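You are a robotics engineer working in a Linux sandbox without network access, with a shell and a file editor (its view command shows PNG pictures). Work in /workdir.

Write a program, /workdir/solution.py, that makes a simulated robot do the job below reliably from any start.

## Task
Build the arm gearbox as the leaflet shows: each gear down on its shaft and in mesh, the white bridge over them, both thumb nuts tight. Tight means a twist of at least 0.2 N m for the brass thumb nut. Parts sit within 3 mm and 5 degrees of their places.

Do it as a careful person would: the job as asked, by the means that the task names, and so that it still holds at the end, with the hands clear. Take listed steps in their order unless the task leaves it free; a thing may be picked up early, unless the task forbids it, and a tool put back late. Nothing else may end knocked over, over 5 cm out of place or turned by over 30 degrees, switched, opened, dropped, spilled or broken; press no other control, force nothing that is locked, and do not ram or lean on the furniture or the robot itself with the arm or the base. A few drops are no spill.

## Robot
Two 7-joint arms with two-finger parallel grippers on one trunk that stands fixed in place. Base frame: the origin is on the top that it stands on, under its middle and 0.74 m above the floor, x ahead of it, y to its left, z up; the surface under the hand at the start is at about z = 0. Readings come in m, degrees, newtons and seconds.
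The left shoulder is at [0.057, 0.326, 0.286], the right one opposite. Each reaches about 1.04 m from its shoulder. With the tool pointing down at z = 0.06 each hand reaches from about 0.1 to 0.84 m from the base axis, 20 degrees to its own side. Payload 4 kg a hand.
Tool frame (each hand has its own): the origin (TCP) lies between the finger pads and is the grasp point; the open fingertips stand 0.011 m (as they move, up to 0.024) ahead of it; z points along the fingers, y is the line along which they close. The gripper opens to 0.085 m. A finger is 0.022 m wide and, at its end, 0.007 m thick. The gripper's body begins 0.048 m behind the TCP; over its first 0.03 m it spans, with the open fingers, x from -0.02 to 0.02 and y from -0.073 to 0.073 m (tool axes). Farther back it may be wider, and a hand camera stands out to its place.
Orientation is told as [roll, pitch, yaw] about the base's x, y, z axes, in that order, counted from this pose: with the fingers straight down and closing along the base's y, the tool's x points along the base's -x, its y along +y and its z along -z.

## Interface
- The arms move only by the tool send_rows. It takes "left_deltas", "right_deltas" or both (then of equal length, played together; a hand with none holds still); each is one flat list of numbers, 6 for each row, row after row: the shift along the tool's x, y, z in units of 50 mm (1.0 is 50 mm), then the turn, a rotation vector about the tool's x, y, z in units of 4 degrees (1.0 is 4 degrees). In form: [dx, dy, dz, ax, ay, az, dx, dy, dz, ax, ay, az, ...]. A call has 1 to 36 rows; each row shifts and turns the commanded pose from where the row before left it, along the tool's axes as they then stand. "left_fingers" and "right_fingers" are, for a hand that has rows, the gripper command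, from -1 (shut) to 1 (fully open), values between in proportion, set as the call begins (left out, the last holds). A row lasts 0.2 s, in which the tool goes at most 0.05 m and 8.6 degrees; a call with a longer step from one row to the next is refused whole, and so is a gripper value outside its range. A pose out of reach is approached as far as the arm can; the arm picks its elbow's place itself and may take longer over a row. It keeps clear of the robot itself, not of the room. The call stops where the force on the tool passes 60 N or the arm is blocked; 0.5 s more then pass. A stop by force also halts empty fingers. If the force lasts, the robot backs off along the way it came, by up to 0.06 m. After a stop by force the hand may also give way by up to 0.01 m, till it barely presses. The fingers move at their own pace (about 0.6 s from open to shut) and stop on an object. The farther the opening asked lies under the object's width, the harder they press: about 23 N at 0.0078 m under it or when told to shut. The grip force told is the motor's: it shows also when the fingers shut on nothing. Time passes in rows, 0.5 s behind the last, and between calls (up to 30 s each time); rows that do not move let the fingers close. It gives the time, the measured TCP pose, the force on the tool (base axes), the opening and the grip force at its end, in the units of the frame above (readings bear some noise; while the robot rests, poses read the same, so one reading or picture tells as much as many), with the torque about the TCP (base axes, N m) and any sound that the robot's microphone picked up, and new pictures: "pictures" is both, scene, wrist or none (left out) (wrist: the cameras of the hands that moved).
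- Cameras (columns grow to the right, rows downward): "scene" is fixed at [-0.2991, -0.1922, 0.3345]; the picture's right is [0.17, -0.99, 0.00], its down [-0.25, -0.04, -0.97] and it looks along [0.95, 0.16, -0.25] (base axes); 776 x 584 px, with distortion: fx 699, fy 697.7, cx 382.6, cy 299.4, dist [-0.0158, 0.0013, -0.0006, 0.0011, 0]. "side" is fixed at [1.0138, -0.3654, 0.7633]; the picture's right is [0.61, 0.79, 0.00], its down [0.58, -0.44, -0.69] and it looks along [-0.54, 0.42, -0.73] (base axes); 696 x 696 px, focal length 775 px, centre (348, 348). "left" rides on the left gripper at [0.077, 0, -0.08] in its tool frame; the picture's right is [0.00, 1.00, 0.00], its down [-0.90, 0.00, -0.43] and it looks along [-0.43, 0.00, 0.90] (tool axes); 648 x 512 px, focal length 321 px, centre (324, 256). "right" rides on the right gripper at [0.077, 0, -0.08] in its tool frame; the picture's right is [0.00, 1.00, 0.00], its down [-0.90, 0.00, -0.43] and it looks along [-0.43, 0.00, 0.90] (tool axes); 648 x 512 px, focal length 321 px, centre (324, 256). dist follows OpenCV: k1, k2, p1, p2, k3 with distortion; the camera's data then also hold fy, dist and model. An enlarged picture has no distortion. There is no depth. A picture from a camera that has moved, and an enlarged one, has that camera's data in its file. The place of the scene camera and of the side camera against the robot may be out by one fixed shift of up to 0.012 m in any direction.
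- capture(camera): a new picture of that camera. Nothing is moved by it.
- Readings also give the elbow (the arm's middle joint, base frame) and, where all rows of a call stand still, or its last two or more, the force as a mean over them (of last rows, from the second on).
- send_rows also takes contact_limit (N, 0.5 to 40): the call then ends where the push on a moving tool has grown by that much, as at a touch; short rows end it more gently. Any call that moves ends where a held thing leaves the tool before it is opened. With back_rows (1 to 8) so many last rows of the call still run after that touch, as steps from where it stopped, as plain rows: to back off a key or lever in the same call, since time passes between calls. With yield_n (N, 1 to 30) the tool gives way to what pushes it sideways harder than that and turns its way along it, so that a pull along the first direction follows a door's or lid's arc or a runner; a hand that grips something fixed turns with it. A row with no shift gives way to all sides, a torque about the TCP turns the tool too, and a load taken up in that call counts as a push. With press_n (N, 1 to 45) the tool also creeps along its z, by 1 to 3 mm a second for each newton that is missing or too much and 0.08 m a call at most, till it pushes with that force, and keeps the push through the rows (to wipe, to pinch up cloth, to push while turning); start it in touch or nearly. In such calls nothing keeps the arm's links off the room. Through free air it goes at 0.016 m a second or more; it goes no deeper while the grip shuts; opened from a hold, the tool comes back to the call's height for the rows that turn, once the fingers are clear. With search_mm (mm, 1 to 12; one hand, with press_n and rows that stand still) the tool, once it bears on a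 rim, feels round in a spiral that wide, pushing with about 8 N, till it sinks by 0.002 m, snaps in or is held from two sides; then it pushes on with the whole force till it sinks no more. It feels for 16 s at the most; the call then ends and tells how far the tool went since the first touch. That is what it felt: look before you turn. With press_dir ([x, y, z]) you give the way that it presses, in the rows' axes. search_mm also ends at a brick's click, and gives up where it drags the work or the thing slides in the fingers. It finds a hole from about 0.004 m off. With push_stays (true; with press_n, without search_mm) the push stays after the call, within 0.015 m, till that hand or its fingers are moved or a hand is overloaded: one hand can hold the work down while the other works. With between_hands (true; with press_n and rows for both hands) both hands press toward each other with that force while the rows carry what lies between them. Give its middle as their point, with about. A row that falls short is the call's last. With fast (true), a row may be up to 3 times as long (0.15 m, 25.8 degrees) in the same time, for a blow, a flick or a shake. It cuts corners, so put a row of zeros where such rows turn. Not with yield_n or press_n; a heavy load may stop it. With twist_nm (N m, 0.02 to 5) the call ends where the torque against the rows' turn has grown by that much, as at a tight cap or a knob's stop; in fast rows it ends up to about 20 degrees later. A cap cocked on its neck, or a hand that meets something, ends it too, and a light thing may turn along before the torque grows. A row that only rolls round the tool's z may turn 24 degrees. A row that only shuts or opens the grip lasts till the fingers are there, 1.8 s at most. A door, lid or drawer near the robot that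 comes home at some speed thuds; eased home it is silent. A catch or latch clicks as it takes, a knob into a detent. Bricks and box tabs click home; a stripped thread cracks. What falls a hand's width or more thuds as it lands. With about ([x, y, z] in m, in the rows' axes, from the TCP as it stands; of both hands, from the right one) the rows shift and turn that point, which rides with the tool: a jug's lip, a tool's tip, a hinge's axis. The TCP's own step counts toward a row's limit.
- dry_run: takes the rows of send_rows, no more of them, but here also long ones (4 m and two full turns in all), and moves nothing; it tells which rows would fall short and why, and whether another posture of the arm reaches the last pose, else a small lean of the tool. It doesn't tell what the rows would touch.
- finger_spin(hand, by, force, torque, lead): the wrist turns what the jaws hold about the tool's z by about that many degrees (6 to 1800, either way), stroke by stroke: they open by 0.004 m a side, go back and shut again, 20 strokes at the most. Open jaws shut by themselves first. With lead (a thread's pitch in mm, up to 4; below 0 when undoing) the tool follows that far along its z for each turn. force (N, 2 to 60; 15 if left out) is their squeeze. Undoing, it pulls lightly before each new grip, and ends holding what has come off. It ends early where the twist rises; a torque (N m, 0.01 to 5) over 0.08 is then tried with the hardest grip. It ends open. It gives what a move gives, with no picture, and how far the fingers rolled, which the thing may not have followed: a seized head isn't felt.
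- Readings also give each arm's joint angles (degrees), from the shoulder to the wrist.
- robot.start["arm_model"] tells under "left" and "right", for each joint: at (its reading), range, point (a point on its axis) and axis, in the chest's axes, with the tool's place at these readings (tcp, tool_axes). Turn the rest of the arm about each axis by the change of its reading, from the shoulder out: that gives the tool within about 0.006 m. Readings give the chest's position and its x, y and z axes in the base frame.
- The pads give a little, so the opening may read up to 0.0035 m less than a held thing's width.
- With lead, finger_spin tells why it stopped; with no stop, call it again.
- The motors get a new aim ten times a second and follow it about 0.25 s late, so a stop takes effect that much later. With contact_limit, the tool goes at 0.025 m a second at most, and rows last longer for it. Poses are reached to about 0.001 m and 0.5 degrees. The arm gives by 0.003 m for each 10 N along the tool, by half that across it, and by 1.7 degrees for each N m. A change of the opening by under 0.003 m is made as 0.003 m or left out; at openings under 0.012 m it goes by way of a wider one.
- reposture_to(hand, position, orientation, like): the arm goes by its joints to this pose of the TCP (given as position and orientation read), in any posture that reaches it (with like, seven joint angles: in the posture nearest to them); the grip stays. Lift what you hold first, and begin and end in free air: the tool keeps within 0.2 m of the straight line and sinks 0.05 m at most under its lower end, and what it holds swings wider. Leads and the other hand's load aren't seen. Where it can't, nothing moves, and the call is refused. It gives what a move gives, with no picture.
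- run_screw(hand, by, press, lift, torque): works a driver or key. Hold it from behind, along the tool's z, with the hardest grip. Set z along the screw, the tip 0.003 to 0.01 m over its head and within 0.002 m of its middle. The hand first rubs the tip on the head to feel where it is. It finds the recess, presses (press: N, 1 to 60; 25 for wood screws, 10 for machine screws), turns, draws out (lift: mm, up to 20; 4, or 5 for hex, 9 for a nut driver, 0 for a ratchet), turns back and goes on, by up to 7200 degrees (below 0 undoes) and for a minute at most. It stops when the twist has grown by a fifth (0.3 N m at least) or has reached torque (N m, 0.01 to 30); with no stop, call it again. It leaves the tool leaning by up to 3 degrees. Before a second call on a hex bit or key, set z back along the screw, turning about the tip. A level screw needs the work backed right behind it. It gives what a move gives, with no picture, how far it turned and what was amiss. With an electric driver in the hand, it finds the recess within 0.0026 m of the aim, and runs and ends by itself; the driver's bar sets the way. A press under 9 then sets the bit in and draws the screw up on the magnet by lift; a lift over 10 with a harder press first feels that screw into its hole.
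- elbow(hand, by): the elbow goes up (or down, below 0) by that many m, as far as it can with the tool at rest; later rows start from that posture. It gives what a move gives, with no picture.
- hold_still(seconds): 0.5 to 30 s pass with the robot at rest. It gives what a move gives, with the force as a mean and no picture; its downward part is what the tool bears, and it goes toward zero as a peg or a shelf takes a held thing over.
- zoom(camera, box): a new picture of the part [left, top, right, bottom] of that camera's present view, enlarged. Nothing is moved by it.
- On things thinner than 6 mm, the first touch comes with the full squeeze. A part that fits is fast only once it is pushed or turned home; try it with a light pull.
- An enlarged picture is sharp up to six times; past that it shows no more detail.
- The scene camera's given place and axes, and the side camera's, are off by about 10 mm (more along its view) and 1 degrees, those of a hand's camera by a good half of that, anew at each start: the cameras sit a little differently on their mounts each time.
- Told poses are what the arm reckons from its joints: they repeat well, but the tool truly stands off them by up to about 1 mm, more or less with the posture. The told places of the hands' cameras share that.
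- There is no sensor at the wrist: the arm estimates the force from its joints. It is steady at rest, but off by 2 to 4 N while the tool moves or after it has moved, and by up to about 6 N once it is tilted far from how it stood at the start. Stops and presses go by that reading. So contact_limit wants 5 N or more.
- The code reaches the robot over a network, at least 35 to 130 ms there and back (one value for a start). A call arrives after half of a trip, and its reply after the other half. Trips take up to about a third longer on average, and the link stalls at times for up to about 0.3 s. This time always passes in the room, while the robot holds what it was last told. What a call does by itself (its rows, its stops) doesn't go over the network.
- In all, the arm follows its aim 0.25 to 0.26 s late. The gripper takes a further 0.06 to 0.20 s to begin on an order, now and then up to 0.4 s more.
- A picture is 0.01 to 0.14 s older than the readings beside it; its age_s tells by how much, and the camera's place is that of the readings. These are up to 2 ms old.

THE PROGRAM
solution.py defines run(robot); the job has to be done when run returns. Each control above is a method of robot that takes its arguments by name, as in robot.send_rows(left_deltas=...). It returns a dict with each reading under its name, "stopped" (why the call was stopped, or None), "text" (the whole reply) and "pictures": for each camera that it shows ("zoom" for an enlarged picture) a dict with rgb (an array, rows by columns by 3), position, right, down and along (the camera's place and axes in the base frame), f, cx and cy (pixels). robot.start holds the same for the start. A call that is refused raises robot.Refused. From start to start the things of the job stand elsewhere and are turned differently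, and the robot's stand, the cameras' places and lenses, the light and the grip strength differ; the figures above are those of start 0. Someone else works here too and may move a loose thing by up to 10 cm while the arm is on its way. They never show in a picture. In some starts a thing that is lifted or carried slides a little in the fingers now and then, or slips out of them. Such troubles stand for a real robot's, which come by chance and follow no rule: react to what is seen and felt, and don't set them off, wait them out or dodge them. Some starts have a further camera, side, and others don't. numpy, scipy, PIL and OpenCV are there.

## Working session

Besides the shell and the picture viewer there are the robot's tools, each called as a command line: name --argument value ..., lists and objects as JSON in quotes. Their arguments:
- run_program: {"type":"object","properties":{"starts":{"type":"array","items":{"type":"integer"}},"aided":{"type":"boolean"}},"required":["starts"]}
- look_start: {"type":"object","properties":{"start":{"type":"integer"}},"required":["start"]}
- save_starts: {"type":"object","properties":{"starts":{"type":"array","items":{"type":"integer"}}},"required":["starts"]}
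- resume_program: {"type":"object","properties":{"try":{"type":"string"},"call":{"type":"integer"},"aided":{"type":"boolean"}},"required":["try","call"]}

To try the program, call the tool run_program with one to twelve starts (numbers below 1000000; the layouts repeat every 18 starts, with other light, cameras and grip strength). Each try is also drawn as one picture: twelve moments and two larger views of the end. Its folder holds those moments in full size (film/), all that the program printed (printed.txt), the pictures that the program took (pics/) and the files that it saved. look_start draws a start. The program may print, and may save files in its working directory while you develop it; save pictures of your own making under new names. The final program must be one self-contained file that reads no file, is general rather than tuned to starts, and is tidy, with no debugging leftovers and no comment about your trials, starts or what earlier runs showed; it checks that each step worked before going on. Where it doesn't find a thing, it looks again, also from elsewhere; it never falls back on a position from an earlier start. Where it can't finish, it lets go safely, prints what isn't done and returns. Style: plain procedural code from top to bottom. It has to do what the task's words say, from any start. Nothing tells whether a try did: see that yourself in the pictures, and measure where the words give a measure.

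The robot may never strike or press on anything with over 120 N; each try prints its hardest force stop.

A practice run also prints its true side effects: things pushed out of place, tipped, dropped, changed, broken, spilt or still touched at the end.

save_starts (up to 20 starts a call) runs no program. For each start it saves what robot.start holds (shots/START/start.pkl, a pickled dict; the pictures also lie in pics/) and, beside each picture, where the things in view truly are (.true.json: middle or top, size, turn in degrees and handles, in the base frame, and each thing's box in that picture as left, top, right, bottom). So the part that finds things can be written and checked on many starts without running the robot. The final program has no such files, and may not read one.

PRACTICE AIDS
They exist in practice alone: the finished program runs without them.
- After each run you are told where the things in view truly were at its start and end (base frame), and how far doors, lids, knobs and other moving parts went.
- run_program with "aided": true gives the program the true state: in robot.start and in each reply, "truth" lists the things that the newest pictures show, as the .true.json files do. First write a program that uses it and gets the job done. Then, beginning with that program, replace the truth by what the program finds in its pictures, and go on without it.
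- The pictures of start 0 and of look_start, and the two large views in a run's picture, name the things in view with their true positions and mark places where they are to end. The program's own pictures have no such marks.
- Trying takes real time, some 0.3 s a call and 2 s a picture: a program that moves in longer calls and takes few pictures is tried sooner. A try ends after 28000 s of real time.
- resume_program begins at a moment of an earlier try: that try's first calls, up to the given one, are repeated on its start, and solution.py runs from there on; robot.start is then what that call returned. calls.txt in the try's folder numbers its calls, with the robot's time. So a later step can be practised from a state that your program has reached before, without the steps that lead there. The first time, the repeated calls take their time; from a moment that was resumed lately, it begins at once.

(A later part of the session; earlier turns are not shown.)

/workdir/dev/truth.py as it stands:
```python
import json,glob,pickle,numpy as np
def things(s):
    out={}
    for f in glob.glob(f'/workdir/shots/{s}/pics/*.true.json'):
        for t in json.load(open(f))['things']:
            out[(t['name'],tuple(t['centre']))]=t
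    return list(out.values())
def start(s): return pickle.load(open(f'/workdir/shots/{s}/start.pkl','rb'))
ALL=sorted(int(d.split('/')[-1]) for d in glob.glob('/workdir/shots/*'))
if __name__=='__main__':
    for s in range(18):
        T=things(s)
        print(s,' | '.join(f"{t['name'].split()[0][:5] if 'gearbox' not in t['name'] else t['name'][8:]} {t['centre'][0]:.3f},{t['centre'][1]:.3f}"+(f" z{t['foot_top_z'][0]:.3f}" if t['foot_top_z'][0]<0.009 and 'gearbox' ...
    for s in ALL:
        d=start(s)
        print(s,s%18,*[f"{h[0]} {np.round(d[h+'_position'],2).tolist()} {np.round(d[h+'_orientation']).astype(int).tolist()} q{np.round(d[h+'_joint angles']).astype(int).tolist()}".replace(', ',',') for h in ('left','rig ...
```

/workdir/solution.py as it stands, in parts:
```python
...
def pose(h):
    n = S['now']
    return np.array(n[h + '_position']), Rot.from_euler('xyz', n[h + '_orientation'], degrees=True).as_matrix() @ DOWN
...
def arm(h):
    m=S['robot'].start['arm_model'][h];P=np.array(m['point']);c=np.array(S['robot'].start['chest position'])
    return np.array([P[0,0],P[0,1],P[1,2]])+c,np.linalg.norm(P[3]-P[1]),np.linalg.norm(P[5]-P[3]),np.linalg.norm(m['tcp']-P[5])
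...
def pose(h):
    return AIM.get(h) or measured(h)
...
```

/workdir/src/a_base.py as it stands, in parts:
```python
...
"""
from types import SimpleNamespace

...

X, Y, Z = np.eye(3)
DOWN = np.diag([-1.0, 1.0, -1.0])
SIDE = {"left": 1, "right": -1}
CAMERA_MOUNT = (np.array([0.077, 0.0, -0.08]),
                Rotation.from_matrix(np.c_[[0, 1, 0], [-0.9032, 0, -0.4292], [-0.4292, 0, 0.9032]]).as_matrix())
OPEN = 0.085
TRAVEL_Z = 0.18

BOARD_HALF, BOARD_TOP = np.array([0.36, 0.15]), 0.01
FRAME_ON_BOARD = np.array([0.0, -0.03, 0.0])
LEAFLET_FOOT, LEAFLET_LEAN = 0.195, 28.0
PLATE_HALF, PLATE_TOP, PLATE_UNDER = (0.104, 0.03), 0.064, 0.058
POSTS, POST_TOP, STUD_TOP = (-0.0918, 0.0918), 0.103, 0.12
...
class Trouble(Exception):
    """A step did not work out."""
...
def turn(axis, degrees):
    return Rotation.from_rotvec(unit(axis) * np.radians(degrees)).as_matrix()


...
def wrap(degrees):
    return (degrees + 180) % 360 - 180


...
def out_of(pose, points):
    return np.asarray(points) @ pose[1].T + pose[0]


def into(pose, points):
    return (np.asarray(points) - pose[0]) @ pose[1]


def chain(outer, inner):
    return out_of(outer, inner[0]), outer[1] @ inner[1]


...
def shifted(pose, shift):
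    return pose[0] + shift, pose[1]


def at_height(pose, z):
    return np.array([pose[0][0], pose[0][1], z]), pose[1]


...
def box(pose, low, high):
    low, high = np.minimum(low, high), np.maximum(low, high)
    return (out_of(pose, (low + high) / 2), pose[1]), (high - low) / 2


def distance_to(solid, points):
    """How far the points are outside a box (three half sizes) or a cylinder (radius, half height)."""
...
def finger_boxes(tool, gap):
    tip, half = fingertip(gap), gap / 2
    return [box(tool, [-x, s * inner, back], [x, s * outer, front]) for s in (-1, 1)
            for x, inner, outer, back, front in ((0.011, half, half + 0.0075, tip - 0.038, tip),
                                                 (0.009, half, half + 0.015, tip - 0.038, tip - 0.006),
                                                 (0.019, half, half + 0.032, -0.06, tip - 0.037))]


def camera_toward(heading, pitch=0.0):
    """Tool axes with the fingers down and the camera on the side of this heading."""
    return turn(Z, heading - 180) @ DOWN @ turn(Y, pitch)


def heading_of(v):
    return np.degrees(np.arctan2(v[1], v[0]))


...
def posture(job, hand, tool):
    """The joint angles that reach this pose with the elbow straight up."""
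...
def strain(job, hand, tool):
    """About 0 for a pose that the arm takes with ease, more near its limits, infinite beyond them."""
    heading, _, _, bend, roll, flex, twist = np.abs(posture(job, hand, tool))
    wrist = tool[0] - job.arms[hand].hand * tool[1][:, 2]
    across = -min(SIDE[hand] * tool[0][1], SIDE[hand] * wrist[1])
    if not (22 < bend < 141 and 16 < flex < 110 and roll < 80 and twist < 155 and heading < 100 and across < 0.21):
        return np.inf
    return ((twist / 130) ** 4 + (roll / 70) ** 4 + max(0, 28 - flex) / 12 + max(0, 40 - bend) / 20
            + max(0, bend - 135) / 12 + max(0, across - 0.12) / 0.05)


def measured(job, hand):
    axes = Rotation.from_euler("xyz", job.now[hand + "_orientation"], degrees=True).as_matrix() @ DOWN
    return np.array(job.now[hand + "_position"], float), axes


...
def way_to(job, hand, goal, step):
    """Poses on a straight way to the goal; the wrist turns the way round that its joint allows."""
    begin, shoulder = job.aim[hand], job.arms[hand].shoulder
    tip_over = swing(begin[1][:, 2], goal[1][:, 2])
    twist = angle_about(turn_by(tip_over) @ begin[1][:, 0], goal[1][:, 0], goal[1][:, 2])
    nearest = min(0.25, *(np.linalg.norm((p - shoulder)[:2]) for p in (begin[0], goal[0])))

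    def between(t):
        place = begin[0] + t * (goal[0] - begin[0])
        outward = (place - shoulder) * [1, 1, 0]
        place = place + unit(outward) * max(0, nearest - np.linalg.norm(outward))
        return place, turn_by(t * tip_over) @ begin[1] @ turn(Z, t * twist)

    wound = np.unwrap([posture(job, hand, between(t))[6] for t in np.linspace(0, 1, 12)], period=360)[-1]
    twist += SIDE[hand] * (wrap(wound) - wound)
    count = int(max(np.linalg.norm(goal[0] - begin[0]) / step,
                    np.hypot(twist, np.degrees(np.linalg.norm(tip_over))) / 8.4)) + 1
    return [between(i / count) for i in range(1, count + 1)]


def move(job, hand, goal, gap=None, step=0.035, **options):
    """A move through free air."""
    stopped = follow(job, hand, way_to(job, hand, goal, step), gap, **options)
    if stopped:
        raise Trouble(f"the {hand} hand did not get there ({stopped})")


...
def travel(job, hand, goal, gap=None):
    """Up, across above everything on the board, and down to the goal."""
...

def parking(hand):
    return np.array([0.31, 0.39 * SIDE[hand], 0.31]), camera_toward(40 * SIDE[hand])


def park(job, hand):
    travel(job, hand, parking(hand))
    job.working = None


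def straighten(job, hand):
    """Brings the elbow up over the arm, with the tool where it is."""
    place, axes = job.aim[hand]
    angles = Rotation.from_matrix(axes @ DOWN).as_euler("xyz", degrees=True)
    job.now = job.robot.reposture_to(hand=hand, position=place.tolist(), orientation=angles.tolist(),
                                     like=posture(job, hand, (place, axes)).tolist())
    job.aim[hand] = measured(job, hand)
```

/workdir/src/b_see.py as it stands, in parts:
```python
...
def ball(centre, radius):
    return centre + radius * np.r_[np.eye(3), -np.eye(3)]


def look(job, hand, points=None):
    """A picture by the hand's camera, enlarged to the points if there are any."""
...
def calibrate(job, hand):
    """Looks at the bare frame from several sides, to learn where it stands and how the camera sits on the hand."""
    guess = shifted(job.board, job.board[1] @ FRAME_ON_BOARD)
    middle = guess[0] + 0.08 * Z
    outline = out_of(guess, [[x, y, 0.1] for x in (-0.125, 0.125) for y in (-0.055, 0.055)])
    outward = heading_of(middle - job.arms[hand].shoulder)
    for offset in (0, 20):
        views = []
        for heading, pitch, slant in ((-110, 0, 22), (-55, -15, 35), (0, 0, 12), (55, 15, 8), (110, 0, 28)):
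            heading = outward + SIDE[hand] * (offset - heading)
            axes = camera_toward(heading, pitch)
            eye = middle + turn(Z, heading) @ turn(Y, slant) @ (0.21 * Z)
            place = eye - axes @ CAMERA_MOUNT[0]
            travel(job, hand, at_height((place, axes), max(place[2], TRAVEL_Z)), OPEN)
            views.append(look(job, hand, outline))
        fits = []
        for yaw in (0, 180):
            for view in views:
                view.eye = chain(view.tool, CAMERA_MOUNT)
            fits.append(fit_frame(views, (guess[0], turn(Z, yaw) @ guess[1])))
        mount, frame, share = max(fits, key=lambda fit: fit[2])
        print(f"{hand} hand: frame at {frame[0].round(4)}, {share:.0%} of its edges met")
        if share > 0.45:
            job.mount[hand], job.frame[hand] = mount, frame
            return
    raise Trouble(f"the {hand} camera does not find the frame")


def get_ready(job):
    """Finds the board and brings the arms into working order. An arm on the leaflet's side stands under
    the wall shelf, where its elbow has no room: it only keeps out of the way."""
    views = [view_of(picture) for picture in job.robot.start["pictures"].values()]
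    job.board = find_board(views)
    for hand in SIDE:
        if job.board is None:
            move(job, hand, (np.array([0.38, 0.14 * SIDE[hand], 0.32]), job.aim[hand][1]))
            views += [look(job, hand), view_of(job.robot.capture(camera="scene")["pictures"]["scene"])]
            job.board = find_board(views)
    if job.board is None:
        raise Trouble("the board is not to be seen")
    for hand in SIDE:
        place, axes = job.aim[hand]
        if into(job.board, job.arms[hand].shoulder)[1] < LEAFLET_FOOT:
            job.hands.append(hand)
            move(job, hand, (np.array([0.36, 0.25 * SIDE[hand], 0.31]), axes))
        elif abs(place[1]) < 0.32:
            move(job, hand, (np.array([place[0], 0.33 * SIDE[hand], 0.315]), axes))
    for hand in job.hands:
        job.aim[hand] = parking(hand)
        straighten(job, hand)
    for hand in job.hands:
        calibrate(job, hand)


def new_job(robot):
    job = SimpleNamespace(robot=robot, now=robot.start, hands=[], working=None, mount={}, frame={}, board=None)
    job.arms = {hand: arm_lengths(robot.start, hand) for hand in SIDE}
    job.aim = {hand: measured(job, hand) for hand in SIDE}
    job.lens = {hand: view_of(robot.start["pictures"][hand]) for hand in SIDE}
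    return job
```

View /workdir/pics/m.png

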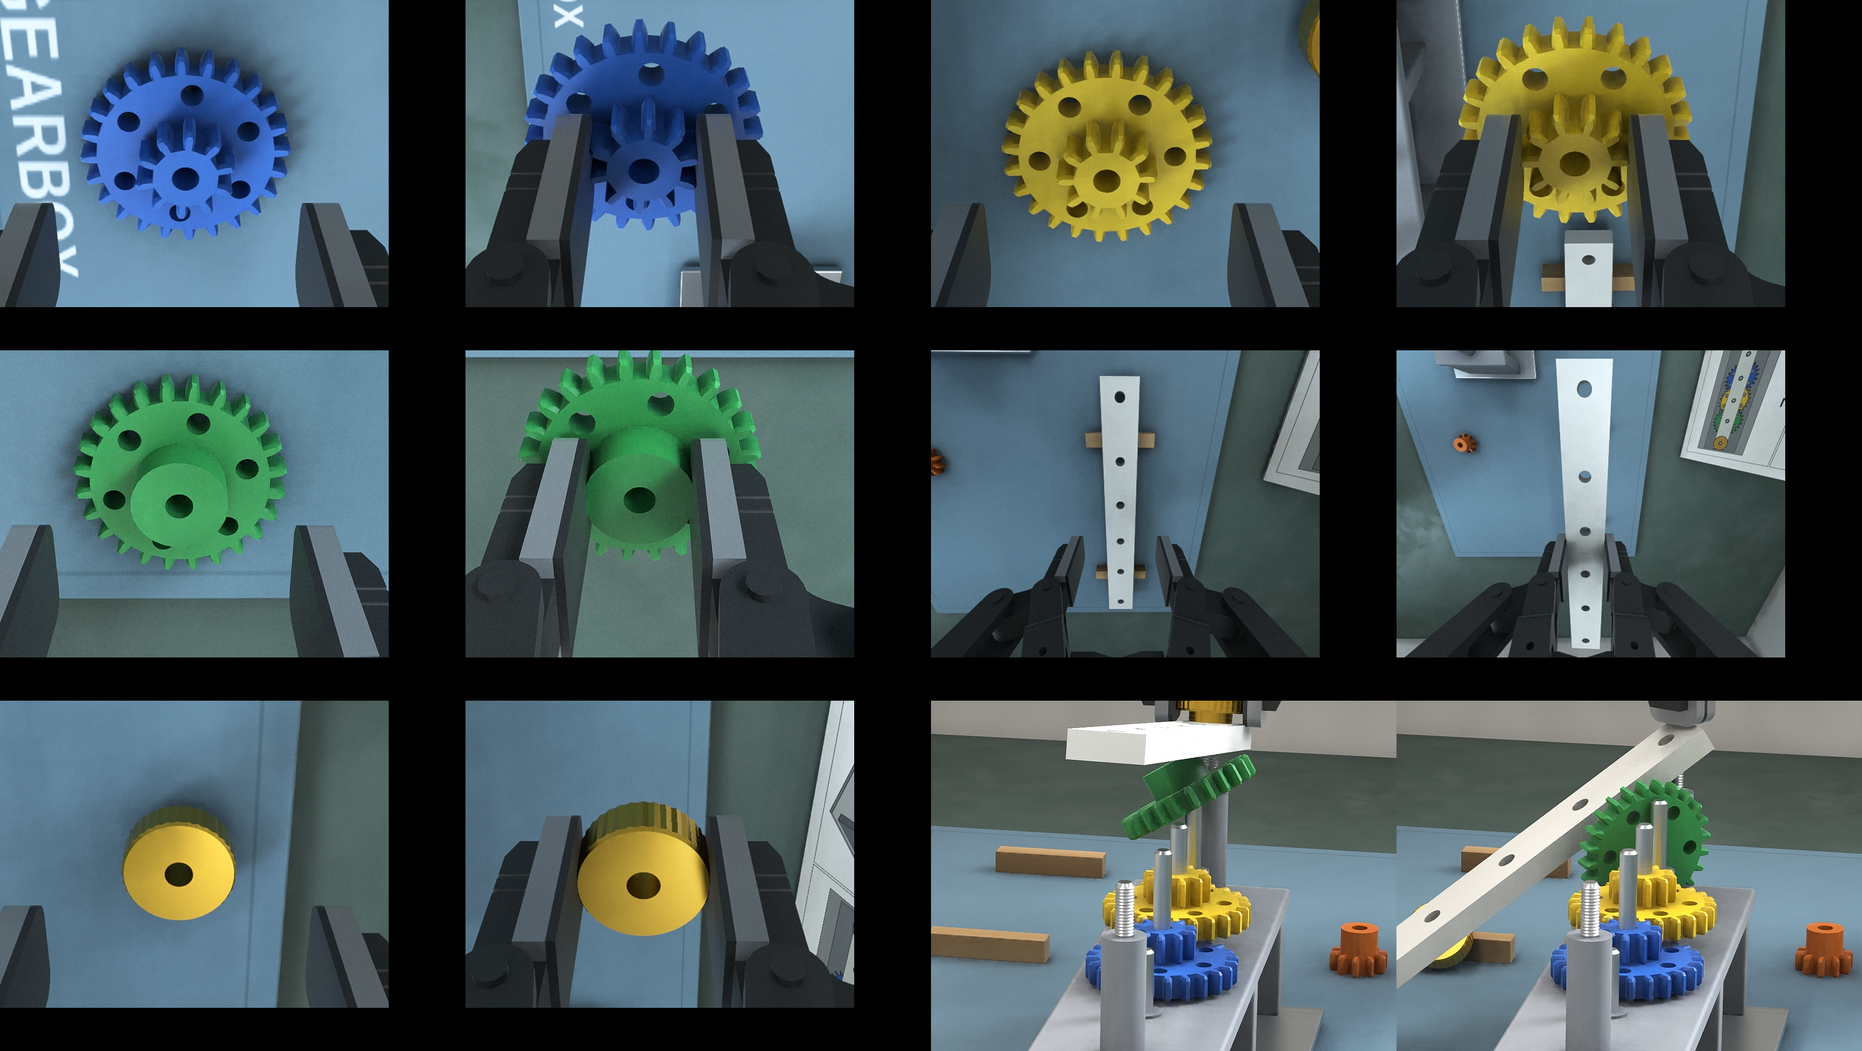

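```bash
cd /workdir && python3 - <<'EOF'
import re
a=open('src/a_base.py').read()
i=a.index('def parking(hand):')
a=a[:i]+'''def parking(hand):
    return np.array([0.3, 0.4 * SIDE[hand], 0.31]), camera_toward(0)


def park(job, hand):
    travel(job, hand, parking(hand))
    job.working = None


def take_posture(job, hand, pose, joints):
    angles = Rotation.from_matrix(pose[1] @ DOWN).as_euler("xyz", degrees=True)
    job.now = job.robot.reposture_to(hand=hand, position=pose[0].tolist(), orientation=angles.tolist(),
                                     like=joints.tolist())
    job.aim[hand] = measured(job, hand)


def fold(job, hand):
    """Folds the arm up over its own base, with the elbow low and the wrist bent the way it is."""
    folded = np.array([0.15, 0.33 * SIDE[hand], 0.27]), camera_toward(25 * SIDE[hand])
    joints = posture(job, hand, folded)
    if job.now[hand + "_joint angles"][5] < 0:
        joints[4:] = np.copysign(170, job.now[hand + "_joint angles"][4]), -joints[5], wrap(joints[6] + 180)
    take_posture(job, hand, folded, joints)


'''
open('src/a_base.py','w').write(a)
b=open('src/b_see.py').read()
i=b.index('''    for hand in SIDE:
        place, axes = job.aim[hand]''');j=b.index('def new_job')
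b=b[:i]+'''    job.hands = [hand for hand in SIDE if into(job.board, job.arms[hand].shoulder)[1] < LEAFLET_FOOT]
    for hand in SIDE:
        place, axes = job.aim[hand]
        upright = camera_toward(heading_of(axes[:, 0]))
        if hand in job.hands:
            move(job, hand, (np.array([0.36, 0.25 * SIDE[hand], 0.31]), upright))
        elif place[0] > 0.22:
            move(job, hand, at_height(job.aim[hand], 0.31))
            move(job, hand, (np.array([0.33, 0.23 * SIDE[hand], 0.3]), upright))
            fold(job, hand)
    for hand in job.hands:
        take_posture(job, hand, parking(hand), posture(job, hand, parking(hand)))


'''+b[j:]
open('src/b_see.py','w').write(b)
EOF
cat > dev/tail_log.py <<'EOF'


# ======== development only
import pickle as _pickle, time as _time
_LOG = []
class _Spy:
    def __init__(self, robot):
        self._r = robot; self.start = robot.start; self.Refused = robot.Refused; self.now = robot.start; self.n = 0
    def __getattr__(self, name):
        f = getattr(self._r, name)
        def call(**kw):
            r = f(**kw); self.n += 1
            if 'clock' in r: self.now = r
            if name in ('capture', 'zoom'):
                pic = dict(list(r['pictures'].values())[0])
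                pic['rgb'] = cv2.imencode('.jpg', pic['rgb'], [cv2.IMWRITE_JPEG_QUALITY, 97, cv2.IMWRITE_JPEG_SAMPLING_FACTOR, cv2.IMWRITE_JPEG_SAMPLING_FACTOR_444])[1]
                _LOG.append(dict(n=self.n, tag=_TAG[0], cam=kw['camera'], pic=pic, truth=r.get('truth'), now={k: v for k, v in self.now.items() if k not in ('pictures', 'text', 'arm_model', 'truth')}))
            elif name != 'hold_still':
                h = kw.get('hand') or ('left' if 'left_deltas' in kw else 'right')
                extra = [l[:200] for l in r['text'].split('\n') if not l.startswith(('clock', 'left', 'right', 'chest'))]
                opts = {k: v for k, v in kw.items() if not k.endswith('deltas') and k not in ('hand', 'like', 'position', 'orientation')}
                _TRACE.append(f"#{self.n} p{len(_LOG)} t={r['clock']} {name} {h} {opts} at {r[h + '_position']} {r[h + '_orientation']} F{r[h + '_force']} T{r[h + '_wrist_torque']} gap {r[h + '_finger_gap']} {r[h + '_grip_force']} q{np.round(r[h + '_joint angles']).astype(int).tolist()} {extra or ''}")
            return r
        return call
_TAG = ['']; _TRACE = []
_print = print
def print(*a):
    _print(*a); _TRACE.append(f'>> p{len(_LOG)} ' + ' '.join(str(x) for x in a))
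def _save(job=None):
    state = job and {k: v for k, v in vars(job).items() if k not in ('robot', 'now', 'lens')}
    _pickle.dump(dict(log=_LOG, job=state), open('log.pkl', 'wb'))
    open('trace.txt', 'w').write('\n'.join(_TRACE) + '\n')
EOF
cat > dev/run_stow.py <<'EOF'
def run(robot):
    job = new_job(_Spy(robot))
    try:
        get_ready(job)
        for h in SIDE: print(h, job.now['clock'], job.now[h+'_position'], job.now[h+'_joint angles'], job.now[h+'_elbow'])
    finally:
        _save(job)
EOF
cat src/*.py dev/tail_log.py dev/run_stow.py > solution.py; python3 -c "import solution"
```

```text
(no output)
```

run_program --starts '[0,46,118,41,64,6]' --aided true

```text
start 0: the program crashed; ended at 4 s after 2 calls; force stops 0; side effects: none; picture: runs/010_start0/film.png
truly, at the start (base frame, m): motor pinion middle [0.699, -0.119, 0.019], turned 94.0 degrees; blue double gear middle [0.422, -0.127, 0.019], turned -27.0 degrees; yellow double gear middle [0.575, 0.124, 0.019], turned -127.0 degrees; output gear middle [0.186, -0.048, 0.019], turned -31.0 degrees; shaft bridge middle [0.755, 0.07, 0.025], turned 0.0 degrees; brass thumb nut middle [0.406, 0.077, 0.017], turned -105.0 degrees; brass thumb nut middle [0.285, 0.07, 0.017], turned 0.0 degrees; gearbox leaflet middle [0.527, 0.304, 0.133], turned 2.0 degrees; gearbox frame middle [0.53, -0.03, 0.065], turned 0.0 degrees; gearbox board middle [0.53, 0.0, 0.01], turned 0.0 degrees
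truly, at the end (base frame, m): motor pinion middle [0.699, -0.119, 0.019], turned 94.0 degrees; blue double gear middle [0.422, -0.127, 0.019], turned -27.0 degrees; yellow double gear middle [0.575, 0.124, 0.019], turned -127.0 degrees; output gear middle [0.186, -0.048, 0.019], turned -31.0 degrees; shaft bridge middle [0.755, 0.07, 0.025], turned 0.0 degrees; brass thumb nut middle [0.406, 0.077, 0.017], turned -105.0 degrees; brass thumb nut middle [0.285, 0.07, 0.017], turned 0.0 degrees; gearbox leaflet middle [0.527, 0.304, 0.133], turned 2.0 degrees; gearbox frame middle [0.53, -0.03, 0.065], turned 0.0 degrees; gearbox board middle [0.53, 0.0, 0.01], turned 0.0 degrees
Traceback (most recent call last):
  File "solution.py", line 599, in run
    get_ready(job)
    ~~~~~~~~~^^^^^
  File "solution.py", line 550, in get_ready
    move(job, hand, (np.array([0.33, 0.23 * SIDE[hand], 0.3]), upright))
    ~~~~^^^^^^^^^^^^^^^^^^^^^^^^^^^^^^^^^^^^^^^^^^^^^^^^^^^^^^^^^^^^^^^^
  File "solution.py", line 244, in move
    raise Trouble(f"the {hand} hand did not get there ({stopped})")
<run_path>.Trouble: the left hand did not get there (stopped in row 8 (left hand): the arm was blocked (upper arm on something outside); the commanded pose is now the measured one)

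start 46: the program ran to its end; ended at 20 s after 5 calls; force stops 0; side effects: none; picture: runs/010_start46/film.png
truly, at the start (base frame, m): motor pinion middle [0.683, -0.125, 0.019], turned 1.0 degrees; blue double gear middle [0.402, -0.121, 0.019], turned -99.0 degrees; yellow double gear middle [0.634, 0.146, 0.019], turned 22.0 degrees; output gear middle [0.269, 0.047, 0.019], turned 167.0 degrees; shaft bridge middle [0.755, 0.07, 0.025], turned 0.0 degrees; brass thumb nut middle [0.543, 0.148, 0.017], turned 167.0 degrees; brass thumb nut middle [0.285, 0.125, 0.017], turned -163.0 degrees; gearbox leaflet middle [0.55, 0.304, 0.133], turned -4.0 degrees; gearbox frame middle [0.53, -0.03, 0.065], turned 0.0 degrees; gearbox board middle [0.53, 0.0, 0.01], turned 0.0 degrees
truly, at the end (base frame, m): motor pinion middle [0.683, -0.125, 0.019], turned 1.0 degrees; blue double gear middle [0.402, -0.121, 0.019], turned -99.0 degrees; yellow double gear middle [0.634, 0.146, 0.019], turned 22.0 degrees; output gear middle [0.269, 0.047, 0.019], turned 167.0 degrees; shaft bridge middle [0.755, 0.07, 0.025], turned 0.0 degrees; brass thumb nut middle [0.543, 0.148, 0.017], turned 167.0 degrees; brass thumb nut middle [0.285, 0.125, 0.017], turned -163.0 degrees; gearbox leaflet middle [0.55, 0.304, 0.133], turned -4.0 degrees
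left 19.8 [0.15, 0.3297, 0.2701] [-22.4, -31.9, -8.5, 133.1, 175.4, -78.4, 170.8] [-0.148, 0.25, 0.6419]
right 19.8 [0.2999, -0.3999, 0.3098] [-18.2, -7.1, -1.6, 112.6, 0.0, 74.6, 16.5] [0.0089, -0.3192, 0.7029]

start 118: the program ran to its end; ended at 20 s after 5 calls; force stops 0; side effects: none; picture: runs/010_start118/film.png
truly, at the start (base frame, m): motor pinion middle [0.683, -0.125, 0.019], turned 1.0 degrees; blue double gear middle [0.402, -0.121, 0.019], turned -99.0 degrees; yellow double gear middle [0.634, 0.146, 0.019], turned 22.0 degrees; output gear middle [0.269, 0.047, 0.019], turned 167.0 degrees; shaft bridge middle [0.755, 0.07, 0.025], turned 0.0 degrees; brass thumb nut middle [0.543, 0.148, 0.017], turned 167.0 degrees; brass thumb nut middle [0.285, 0.125, 0.017], turned -163.0 degrees; gearbox leaflet middle [0.551, 0.304, 0.133], turned -4.0 degrees; gearbox frame middle [0.53, -0.03, 0.065], turned 0.0 degrees; gearbox board middle [0.53, 0.0, 0.01], turned 0.0 degrees
truly, at the end (base frame, m): motor pinion middle [0.683, -0.125, 0.019], turned 1.0 degrees; blue double gear middle [0.402, -0.121, 0.019], turned -99.0 degrees; yellow double gear middle [0.634, 0.146, 0.019], turned 22.0 degrees; output gear middle [0.269, 0.047, 0.019], turned 167.0 degrees; shaft bridge middle [0.755, 0.07, 0.025], turned 0.0 degrees; brass thumb nut middle [0.543, 0.148, 0.017], turned 167.0 degrees; brass thumb nut middle [0.285, 0.125, 0.017], turned -163.0 degrees; gearbox leaflet middle [0.551, 0.304, 0.133], turned -4.0 degrees
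left 19.9 [0.1503, 0.3301, 0.2701] [-1.6, -30.8, -0.4, 133.2, -0.1, 77.8, -23.9] [-0.1559, 0.329, 0.6469]
right 19.9 [0.3002, -0.3999, 0.3097] [-16.3, -7.2, 0.4, 112.7, -0.2, 74.5, 16.6] [0.008, -0.32, 0.7029]

start 41: the program crashed; ended at 6 s after 2 calls; force stops 0; side effects: none; picture: runs/010_start41/film.png
truly, at the start (base frame, m): motor pinion middle [0.692, -0.167, 0.009], turned 80.0 degrees; blue double gear middle [0.389, -0.145, 0.019], turned 147.0 degrees; yellow double gear middle [0.685, 0.017, 0.019], turned 98.0 degrees; output gear middle [0.203, 0.083, 0.019], turned 97.0 degrees; shaft bridge middle [0.755, 0.07, 0.025], turned 0.0 degrees; brass thumb nut middle [0.518, 0.047, 0.017], turned 91.0 degrees; brass thumb nut middle [0.269, 0.141, 0.017], turned 79.0 degrees; gearbox leaflet middle [0.531, 0.305, 0.133], turned -3.0 degrees; gearbox frame middle [0.53, -0.03, 0.065], turned 0.0 degrees; gearbox board middle [0.53, 0.0, 0.01], turned 0.0 degrees
truly, at the end (base frame, m): motor pinion middle [0.692, -0.167, 0.009], turned 80.0 degrees; blue double gear middle [0.389, -0.145, 0.019], turned 147.0 degrees; yellow double gear middle [0.685, 0.017, 0.019], turned 98.0 degrees; output gear middle [0.203, 0.083, 0.019], turned 97.0 degrees; shaft bridge middle [0.755, 0.07, 0.025], turned 0.0 degrees; brass thumb nut middle [0.518, 0.047, 0.017], turned 91.0 degrees; brass thumb nut middle [0.269, 0.141, 0.017], turned 79.0 degrees; gearbox leaflet middle [0.531, 0.305, 0.133], turned -3.0 degrees; gearbox frame middle [0.53, -0.03, 0.065], turned 0.0 degrees; gearbox board middle [0.53, 0.0, 0.01], turned 0.0 degrees
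Traceback (most recent call last):
  File "solution.py", line 599, in run
    get_ready(job)
    ~~~~~~~~~^^^^^
  File "solution.py", line 550, in get_ready
    move(job, hand, (np.array([0.33, 0.23 * SIDE[hand], 0.3]), upright))
    ~~~~^^^^^^^^^^^^^^^^^^^^^^^^^^^^^^^^^^^^^^^^^^^^^^^^^^^^^^^^^^^^^^^^
  File "solution.py", line 244, in move
    raise Trouble(f"the {hand} hand did not get there ({stopped})")
<run_path>.Trouble: the left hand did not get there (stopped in row 16 (left hand): the arm was blocked (upper arm on something outside); the commanded pose is now the measured one)

start 64: the program ran to its end; ended at 22 s after 5 calls; force stops 0; side effects: none; picture: runs/010_start64/film.png
truly, at the start (base frame, m): motor pinion middle [0.683, -0.125, 0.019], turned 1.0 degrees; blue double gear middle [0.402, -0.121, 0.019], turned -99.0 degrees; yellow double gear middle [0.634, 0.146, 0.019], turned 22.0 degrees; output gear middle [0.269, 0.047, 0.019], turned 167.0 degrees; shaft bridge middle [0.755, 0.07, 0.025], turned 0.0 degrees; brass thumb nut middle [0.543, 0.148, 0.017], turned 167.0 degrees; brass thumb nut middle [0.285, 0.125, 0.017], turned -163.0 degrees; gearbox frame middle [0.53, -0.03, 0.065], turned 0.0 degrees; gearbox board middle [0.53, 0.0, 0.01], turned 0.0 degrees; gearbox leaflet middle [0.551, 0.304, 0.133], turned -4.0 degrees
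truly, at the end (base frame, m): motor pinion middle [0.683, -0.125, 0.019], turned 1.0 degrees; blue double gear middle [0.402, -0.121, 0.019], turned -99.0 degrees; yellow double gear middle [0.634, 0.146, 0.019], turned 22.0 degrees; output gear middle [0.269, 0.047, 0.019], turned 167.0 degrees; shaft bridge middle [0.755, 0.07, 0.025], turned 0.0 degrees; brass thumb nut middle [0.543, 0.148, 0.017], turned 167.0 degrees; brass thumb nut middle [0.285, 0.125, 0.017], turned -163.0 degrees; gearbox leaflet middle [0.551, 0.304, 0.133], turned -4.0 degrees
left 21.7 [0.15, 0.3299, 0.2704] [-22.1, -32.0, -8.5, 133.1, 175.5, -78.4, 170.9] [-0.1491, 0.251, 0.642]
right 21.7 [0.3002, -0.4006, 0.3096] [-15.7, -7.2, 0.8, 112.7, 0.1, 74.4, 16.6] [0.008, -0.3209, 0.7031]

start 6: the program ran to its end; ended at 19 s after 4 calls; force stops 0; side effects: none; picture: runs/010_start6/film.png
truly, at the start (base frame, m): motor pinion middle [0.138, -0.069, 0.014], turned -14.0 degrees; blue double gear middle [0.157, 0.164, 0.019], turned 69.0 degrees; yellow double gear middle [0.4, -0.075, 0.019], turned -32.0 degrees; output gear middle [0.351, 0.262, 0.019], turned 92.0 degrees; shaft bridge middle [0.37, -0.305, 0.025], turned -90.0 degrees; brass thumb nut middle [0.344, -0.165, 0.017], turned 3.0 degrees; brass thumb nut middle [0.46, 0.167, 0.01], turned -48.0 degrees; gearbox leaflet middle [0.606, -0.021, 0.133], turned -88.0 degrees; gearbox frame middle [0.27, -0.08, 0.065], turned -90.0 degrees; gearbox board middle [0.3, -0.08, 0.01], turned -90.0 degrees
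truly, at the end (base frame, m): motor pinion middle [0.138, -0.069, 0.014], turned -14.0 degrees; blue double gear middle [0.157, 0.164, 0.019], turned 69.0 degrees; yellow double gear middle [0.4, -0.075, 0.019], turned -32.0 degrees; output gear middle [0.351, 0.262, 0.019], turned 92.0 degrees; shaft bridge middle [0.37, -0.305, 0.025], turned -90.0 degrees; brass thumb nut middle [0.344, -0.165, 0.017], turned 3.0 degrees; brass thumb nut middle [0.46, 0.167, 0.01], turned -48.0 degrees; blue t-shirt middle [0.317, 0.657, 0.032], its own corners (two of the hem, then the upper outer ends) [[0.295, 0.631, 0.001], [0.304, 0.694, 0.001], [0.294, 0.747, 0.001], [0.356, 0.622, 0.001]], the middle of its top edge [0.328, 0.677, 0.058], 18% lying open; gearbox frame middle [0.27, -0.08, 0.065], turned -90.0 degrees; gearbox board middle [0.3, -0.08, 0.01], turned -90.0 degrees
left 18.8 [0.2998, 0.4005, 0.3095] [-16.2, -7.3, 0.3, 112.8, 0.1, 74.4, 16.7] [0.007, 0.3199, 0.703]
right 18.8 [0.3, -0.3996, 0.3099] [-12.2, -7.4, 3.5, 112.9, 0.6, 74.5, 15.6] [0.0061, -0.324, 0.703]
```

```bash
cd /workdir; ls -lt runs | head -8; for d in runs/008*; do echo $d; cut -c1-250 $d/trace.txt | grep -v '^>>'; done
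```

```text
total 52
drwxr-xr-x 4 agent agent 4096 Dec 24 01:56 010_start0
drwxr-xr-x 4 agent agent 4096 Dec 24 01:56 010_start118
drwxr-xr-x 4 agent agent 4096 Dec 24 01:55 010_start6
drwxr-xr-x 4 agent agent 4096 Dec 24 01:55 010_start41
drwxr-xr-x 4 agent agent 4096 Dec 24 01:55 010_start46
drwxr-xr-x 4 agent agent 4096 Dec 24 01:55 010_start64
drwxr-xr-x 4 agent agent 4096 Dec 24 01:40 007_start2
runs/008*cut: 'runs/008*/trace.txt': No such file or directory
```

```bash
cd /workdir && python3 - <<'EOF'
a=open('src/a_base.py').read()
a=a.replace('''    wound = np.unwrap([posture(job, hand, between(t))[6] for t in np.linspace(0, 1, 12)], period=360)[-1]
    twist += SIDE[hand] * (wrap(wound) - wound)
''','''    if hand in job.hands:
        wound = np.unwrap([posture(job, hand, between(t))[6] for t in np.linspace(0, 1, 12)], period=360)[-1]
        twist += SIDE[hand] * (wrap(wound) - wound)
''')
a=a.replace('''twist < 155 and heading < 100 and across < 0.21):''','''twist < 155 and heading < 100 and across < 0.27):''')
a=a.replace('''def measured(job, hand):''','''def lattice(solid, spacing):
    pose, half = solid
    steps = [np.linspace(-h, h, int(2 * h / spacing) + 2) for h in half]
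    return out_of(pose, np.stack(np.meshgrid(*steps), -1).reshape(-1, 3))


def hand_points(gap):
    """Points all over the fingers, and all over the rest of the hand, in the tool's axes."""
    return (np.concatenate([lattice(solid, 0.012) for solid in finger_boxes(ORIGIN, gap)]),
            np.concatenate([lattice(box(ORIGIN, low, high), 0.03) for low, high in HAND_BOXES]))


def surroundings(job, hand):
    """What stands fixed around the hand: the table, the board, the frame, the leaflet, the walls and the robot."""
    frame = job.frame.get(hand, shifted(job.board, job.board[1] @ FRAME_ON_BOARD))
    leaflet = chain(job.board, (LEAFLET_FOOT * Y, turn(X, -LEAFLET_LEAN)))
    other = job.aim["left" if hand == "right" else "right"]
    ground = [box(ORIGIN, [-2, -2, -1], [2, 2, 0]), box(job.board, [*-BOARD_HALF, -1], [*BOARD_HALF, BOARD_TOP])]
    return ground, [
        box(frame, [-0.108, -0.044, 0], [0.108, 0.044, 0.014]),
        box(frame, [*-PLATE_HALF, 0], [*PLATE_HALF, PLATE_TOP]),
        box(frame, [-0.105, -0.014, 0], [0.105, 0.014, 0.126]),
        box(frame, [-0.065, -0.026, 0], [0.078, 0.026, 0.093]),
        box(leaflet, [-0.31, 0, 0], [0.31, 0.2, 0.305]),
        box(job.board, [-2, WALLS[1], 0], [2, 2, 2]), box(job.board, [WALLS[0], -2, 0], [2, 2, 2]),
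        box(ORIGIN, [-0.3, -0.05, 0], [0.085, 0.05, 0.09]), box(ORIGIN, [-0.3, -0.04, 0], [0.03, 0.04, 0.6]),
        box(other, [-0.07, -0.09, -0.4], [0.115, 0.09, 0.04]),
        *[(at_height((arm.shoulder, np.eye(3)), 0), np.array([0.07, 0.7])) for arm in job.arms.values()]]


def room_at(tool, points, solids):
    placed = out_of(tool, points)
    return min(distance_to(solid, placed).min() for solid in solids)


def measured(job, hand):''')
a=a.replace('''X, Y, Z = np.eye(3)
''','''X, Y, Z = np.eye(3)
ORIGIN = (np.zeros(3), np.eye(3))
''')
a=a.replace('''OPEN = 0.085
''','''# The gripper's body, the camera, the wrist's sensor and the wrist, as boxes in the tool's axes.
HAND_BOXES = (([-0.02, -0.073, -0.08], [0.02, 0.073, -0.048]), ([-0.055, -0.038, -0.15], [0.038, 0.038, -0.072]),
              ([0.03, -0.024, -0.115], [0.1, 0.024, -0.068]), ([0.03, -0.046, -0.165], [0.085, 0.046, -0.12]),
              ([-0.042, -0.042, -0.35], [0.042, 0.042, -0.15]))
OPEN = 0.085
''')
a=a.replace('''PLATE_HALF, PLATE_TOP, PLATE_UNDER = (0.104, 0.03), 0.064, 0.058''','''WALLS = (0.6, 0.44)
PLATE_HALF, PLATE_TOP, PLATE_UNDER = np.array([0.104, 0.03]), 0.064, 0.058''')
open('src/a_base.py','w').write(a)
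b=open('src/b_see.py').read()
i=b.index('''    job.hands = [hand for hand''');j=b.index('def new_job')
b=b[:i]+'''    free = [hand for hand in SIDE if into(job.board, job.arms[hand].shoulder)[1] < LEAFLET_FOOT]
    for hand in SIDE:
        place, axes = job.aim[hand]
        if hand in free:
            move(job, hand, (np.array([0.36, 0.25 * SIDE[hand], 0.31]), axes))
        elif place[0] > 0.22:
            move(job, hand, at_height(job.aim[hand], np.clip(place[2], 0.31, 0.35)))
            fold(job, hand)
    for hand in free:
        take_posture(job, hand, parking(hand), posture(job, hand, parking(hand)))
        job.hands.append(hand)


'''+b[j:]
b=b.replace('''            job.mount[hand], job.frame[hand] = mount, frame
''','''            job.mount[hand], job.frame[hand] = mount, frame
            job.board = shifted(frame, -frame[1] @ FRAME_ON_BOARD)
''')
open('src/b_see.py','w').write(b)
EOF
cat > src/d_find.py <<'EOF'
# ---------------------------------------------------------------- finding the parts

def viewpoints(job, target, height, spread, hands, aside=0):
    """The hand, and two poses of its tool some way apart, from which the target is seen most easily."""
    points, best = np.concatenate(hand_points(OPEN)), (np.inf, None, None)
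    for hand in hands:
        solids = surroundings(job, hand)[1]
        outward = heading_of(target - job.arms[hand].shoulder)
        for heading, pitch, ahead, offset in product(range(-120, 121, 30), (0, -14, 14), (0.02, 0.07, 0.12),
                                                     (0, -spread, spread)):
            axes = camera_toward(outward + heading, pitch)
            over = target - axes[:, 2] * (height - target[2]) / -axes[2, 2]
            tools = [at_height((over - axes @ [ahead, offset + y, 0], axes), height) for y in (-spread, spread)]
            cost = (sum(strain(job, hand, tool) for tool in tools) + abs(pitch) / 40 + 5 * ahead + 3 * abs(offset)
                    + abs(heading - aside) / 200 + (hand != job.working) / 2)
            if cost < best[0] and all(room_at(tool, points, solids) > 0.025 for tool in tools):
                best = (cost, hand, sorted(tools, key=lambda tool: np.linalg.norm(tool[0] - job.aim[hand][0])))
    if best[1] is None:
        raise Trouble("no hand can look there")
    return best[1:]


EOF
sed -i 's/^from types import SimpleNamespace/from itertools import product\nfrom types import SimpleNamespace/' src/a_base.py
cat > dev/run_collect.py <<'EOF'
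def run(robot):
    job = new_job(_Spy(robot))
    try:
        get_ready(job)
        for hand in job.hands:
            _TAG[0] = 'calib'
            calibrate(job, hand)
        _TAG[0] = 'survey'
        for u in (0.2, -0.2):
            hand, tools = viewpoints(job, out_of(job.board, [u, 0, 0.02]), 0.3, 0, job.hands)
            travel(job, hand, tools[0]); look(job, hand)
        for t in sorted(robot.start['truth'], key=lambda t: into(job.board, t['centre'])[0]):
            if 'gearbox' in t['name'] or 'shirt' in t['name']: continue
            _TAG[0] = t['name']
            P = np.array(t['centre'])
            hand, tools = viewpoints(job, P, TRAVEL_Z, 0.07, job.hands)
            for i, tool in enumerate(tools):
                travel(job, hand, tool)
                if i == 0: look(job, hand)
                look(job, hand, ball(P, 0.13 if 'bridge' in t['name'] else 0.04))
        print(job.now['clock'])
    finally:
        _save(job)
EOF
cat src/*.py dev/tail_log.py dev/run_collect.py > solution.py; cat src/*.py > dev/sol.py; cd dev; python3 - <<'EOF'
from sol import *
from truth import *
import time
for s in (0,1,3,10,14):
    d=start(s); job=new_job(SimpleNamespace(start=d)); T=things(s)
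    b=[t for t in T if t['name']=='gearbox board'][0]
    job.board=(np.r_[b['centre'][:2],0],turn(Z,b['yaw']))
    job.hands=['right'] if b['yaw']==0 else ['left','right']
    job.aim={h:parking(h) for h in SIDE}
    if b['yaw']==0: job.aim['left']=(np.array([0.15,0.33,0.27]),camera_toward(25))
    t0=time.time()
    for P,h,sp in [(np.array(t['centre']),TRAVEL_Z,0.07) for t in T if 'gearbox' not in t['name']]+[(out_of(job.board,[u,0,0.02]),0.3,0) for u in (-.2,.2)]:
        hand,tools=viewpoints(job,P,h,sp,job.hands)
        print(s,P.round(2),hand,[t[0].round(2) for t in tools],[posture(job,hand,t).round().astype(int) for t in tools][0])
    print(time.time()-t0)
EOF
```

```text
0 [ 0.7  -0.12  0.02] right [array([ 0.7 , -0.19,  0.18]), array([ 0.66, -0.06,  0.18])] [12 55  0 42  0 83  6]
0 [ 0.42 -0.13  0.02] right [array([ 0.44, -0.2 ,  0.18]), array([ 0.37, -0.08,  0.18])] [ 19  21   0 106   0  53  10]
0 [0.57 0.12 0.02] right [array([0.57, 0.03, 0.18]), array([0.48, 0.13, 0.18])] [35 48  0 55  0 76  6]
0 [ 0.19 -0.05  0.02] right [array([ 0.21, -0.12,  0.18]), array([ 0.13, -0.  ,  0.18])] [ 55   4   0 129   0  47 -19]
0 [0.76 0.07 0.02] right [array([ 0.7 , -0.04,  0.18]), array([0.63, 0.08, 0.18])] [23 49  0 55 -2 62  7]
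0 [0.41 0.08 0.02] right [array([0.45, 0.02, 0.18]), array([0.34, 0.11, 0.18])] [42 35  0 82  0 63  8]
0 [0.28 0.07 0.02] right [array([0.34, 0.02, 0.18]), array([0.21, 0.09, 0.18])] [52 26  0 98  0 56  9]
0 [0.33 0.   0.02] right [array([ 0.32, -0.02,  0.3 ]), array([ 0.32, -0.02,  0.3 ])] [51 14  0 91  0 74  0]
0 [0.73 0.   0.02] right [array([ 0.65, -0.04,  0.3 ]), array([ 0.65, -0.04,  0.3 ])] [26 40  0 52  0 74  0]
1.3355166912078857
1 [ 0.23 -0.25  0.02] right [array([ 0.28, -0.3 ,  0.18]), array([ 0.22, -0.18,  0.18])] [ 11   9   0 125   4  59  11]
1 [0.23 0.42 0.02] left [array([0.28, 0.36, 0.18]), array([0.22, 0.49, 0.18])] [-13  10   0 125  -4  59 -11]
1 [ 0.3  -0.09  0.02] left [array([ 0.35, -0.03,  0.18]), array([ 0.23, -0.1 ,  0.18])] [51 28  0 94  0 58  9]
1 [0.34 0.4  0.02] left [array([0.31, 0.46, 0.18]), array([0.34, 0.33, 0.18])] [-29   7   0 126   0  47  14]
1 [ 0.37 -0.16  0.02] right [array([ 0.39, -0.23,  0.18]), array([ 0.32, -0.1 ,  0.18])] [ 18  14   0 116   0  50  12]
1 [0.42 0.08 0.02] right [array([0.46, 0.02, 0.18]), array([0.36, 0.12, 0.18])] [41 37  0 79  0 65  8]
1 [0.46 0.34 0.01] left [array([0.44, 0.41, 0.18]), array([0.44, 0.27, 0.18])] [-12  19   0 109   0  52  11]
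1 [0.3  0.27 0.02] left [array([0.28, 0.27, 0.3 ]), array([0.28, 0.27, 0.3 ])] [ 14 -10   0 117   0  73   0]
1 [ 0.3  -0.13  0.02] left [array([ 0.29, -0.11,  0.3 ]), array([ 0.29, -0.11,  0.3 ])] [62 27  0 73  0 80  0]
2.657616376876831
3 [0.14 0.12 0.01] right [array([0.27, 0.08, 0.18]), array([0.13, 0.1 , 0.18])] [63 28  0 95  0 57 18]
3 [0.14 0.03 0.02] right [array([ 0.27, -0.02,  0.18]), array([0.13, 0.01, 0.18])] [ 56  18   0 110   0  52  22]
3 [0.45 0.03 0.02] right [array([ 0.48, -0.04,  0.18]), array([0.38, 0.07, 0.18])] [35 34  0 84  0 62  8]
3 [0.28 0.4  0.02] left [array([0.28, 0.33, 0.18]), array([0.23, 0.46, 0.18])] [  0  -1   0 135   0  46 -19]
3 [ 0.37 -0.16  0.02] right [array([ 0.39, -0.23,  0.18]), array([ 0.32, -0.1 ,  0.18])] [ 18  14   0 116   0  50  12]
3 [0.45 0.11 0.02] left [array([0.47, 0.18, 0.18]), array([0.4 , 0.06, 0.18])] [ 21  25   0 100   0  55   9]
3 [0.38 0.33 0.02] left [array([0.36, 0.4 , 0.18]), array([0.36, 0.26, 0.18])] [-13  10   0 122   0  48  13]
3 [0.3  0.27 0.02] left [array([0.28, 0.27, 0.3 ]), array([0.28, 0.27, 0.3 ])] [ 14 -10   0 117   0  73   0]
3 [ 0.3  -0.13  0.02] left [array([ 0.29, -0.11,  0.3 ]), array([ 0.29, -0.11,  0.3 ])] [62 27  0 73  0 80  0]
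2.715318441390991
10 [ 0.68 -0.12  0.02] right [array([ 0.69, -0.2 ,  0.18]), array([ 0.64, -0.06,  0.18])] [12 52  0 49  0 80  6]
10 [ 0.4  -0.12  0.02] right [array([ 0.42, -0.19,  0.18]), array([ 0.35, -0.07,  0.18])] [ 21  19   0 109   0  52  10]
10 [0.63 0.15 0.02] right [array([0.68, 0.  , 0.18]), array([0.59, 0.11, 0.18])] [27 50  0 54 -3 62 14]
10 [0.27 0.05 0.02] right [array([ 0.32, -0.  ,  0.18]), array([0.2 , 0.06, 0.18])] [ 51  23   0 103   0  54  10]
10 [0.76 0.07 0.02] right [array([ 0.7 , -0.04,  0.18]), array([0.63, 0.08, 0.18])] [23 50  0 55 -2 62  7]
10 [0.54 0.15 0.02] right [array([0.46, 0.1 , 0.18]), array([0.59, 0.06, 0.18])] [47 43  0 66  0 71 27]
10 [0.28 0.12 0.02] right [array([0.22, 0.1 , 0.18]), array([0.36, 0.11, 0.18])] [70 27  0 95  0 57 24]
10 [0.33 0.   0.02] right [array([ 0.32, -0.02,  0.3 ]), array([ 0.32, -0.02,  0.3 ])] [51 14  0 91  0 74  0]
10 [0.73 0.   0.02] right [array([ 0.65, -0.04,  0.3 ]), array([ 0.65, -0.04,  0.3 ])] [26 40  0 52  0 74  0]
1.349557876586914
14 [ 0.2  -0.13  0.02] right [array([ 0.25, -0.18,  0.18]), array([ 0.13, -0.1 ,  0.18])] [ 38   1   0 132   0  46  17]
14 [0.22 0.23 0.02] left [array([0.27, 0.28, 0.18]), array([0.2 , 0.16, 0.18])] [ 18   9   0 125   4  59  12]
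14 [ 0.51 -0.16  0.02] right [array([ 0.51, -0.24,  0.18]), array([ 0.47, -0.11,  0.18])] [12 28  0 94  0 58  9]
14 [0.51 0.3  0.02] left [array([0.5 , 0.37, 0.18]), array([0.49, 0.23, 0.18])] [-5 25  0 99  0 56  9]
14 [ 0.42 -0.2   0.02] right [array([ 0.42, -0.28,  0.18]), array([ 0.38, -0.15,  0.18])] [  8  17   0 112   0  51  11]
14 [0.43 0.02 0.02] right [array([ 0.46, -0.05,  0.18]), array([0.37, 0.05, 0.18])] [35 31  0 89  0 60  8]
14 [0.42 0.26 0.02] left [array([0.41, 0.34, 0.18]), array([0.39, 0.2 , 0.18])] [ -1  15   0 115   0  50  11]
14 [0.35 0.22 0.02] left [array([0.33, 0.23, 0.3 ]), array([0.33, 0.23, 0.3 ])] [ 21  -1   0 109   0  72   0]
14 [ 0.35 -0.18  0.02] right [array([ 0.33, -0.19,  0.3 ]), array([ 0.33, -0.19,  0.3 ])] [ 27   1   0 107   0  72   0]
2.6975960731506348
```

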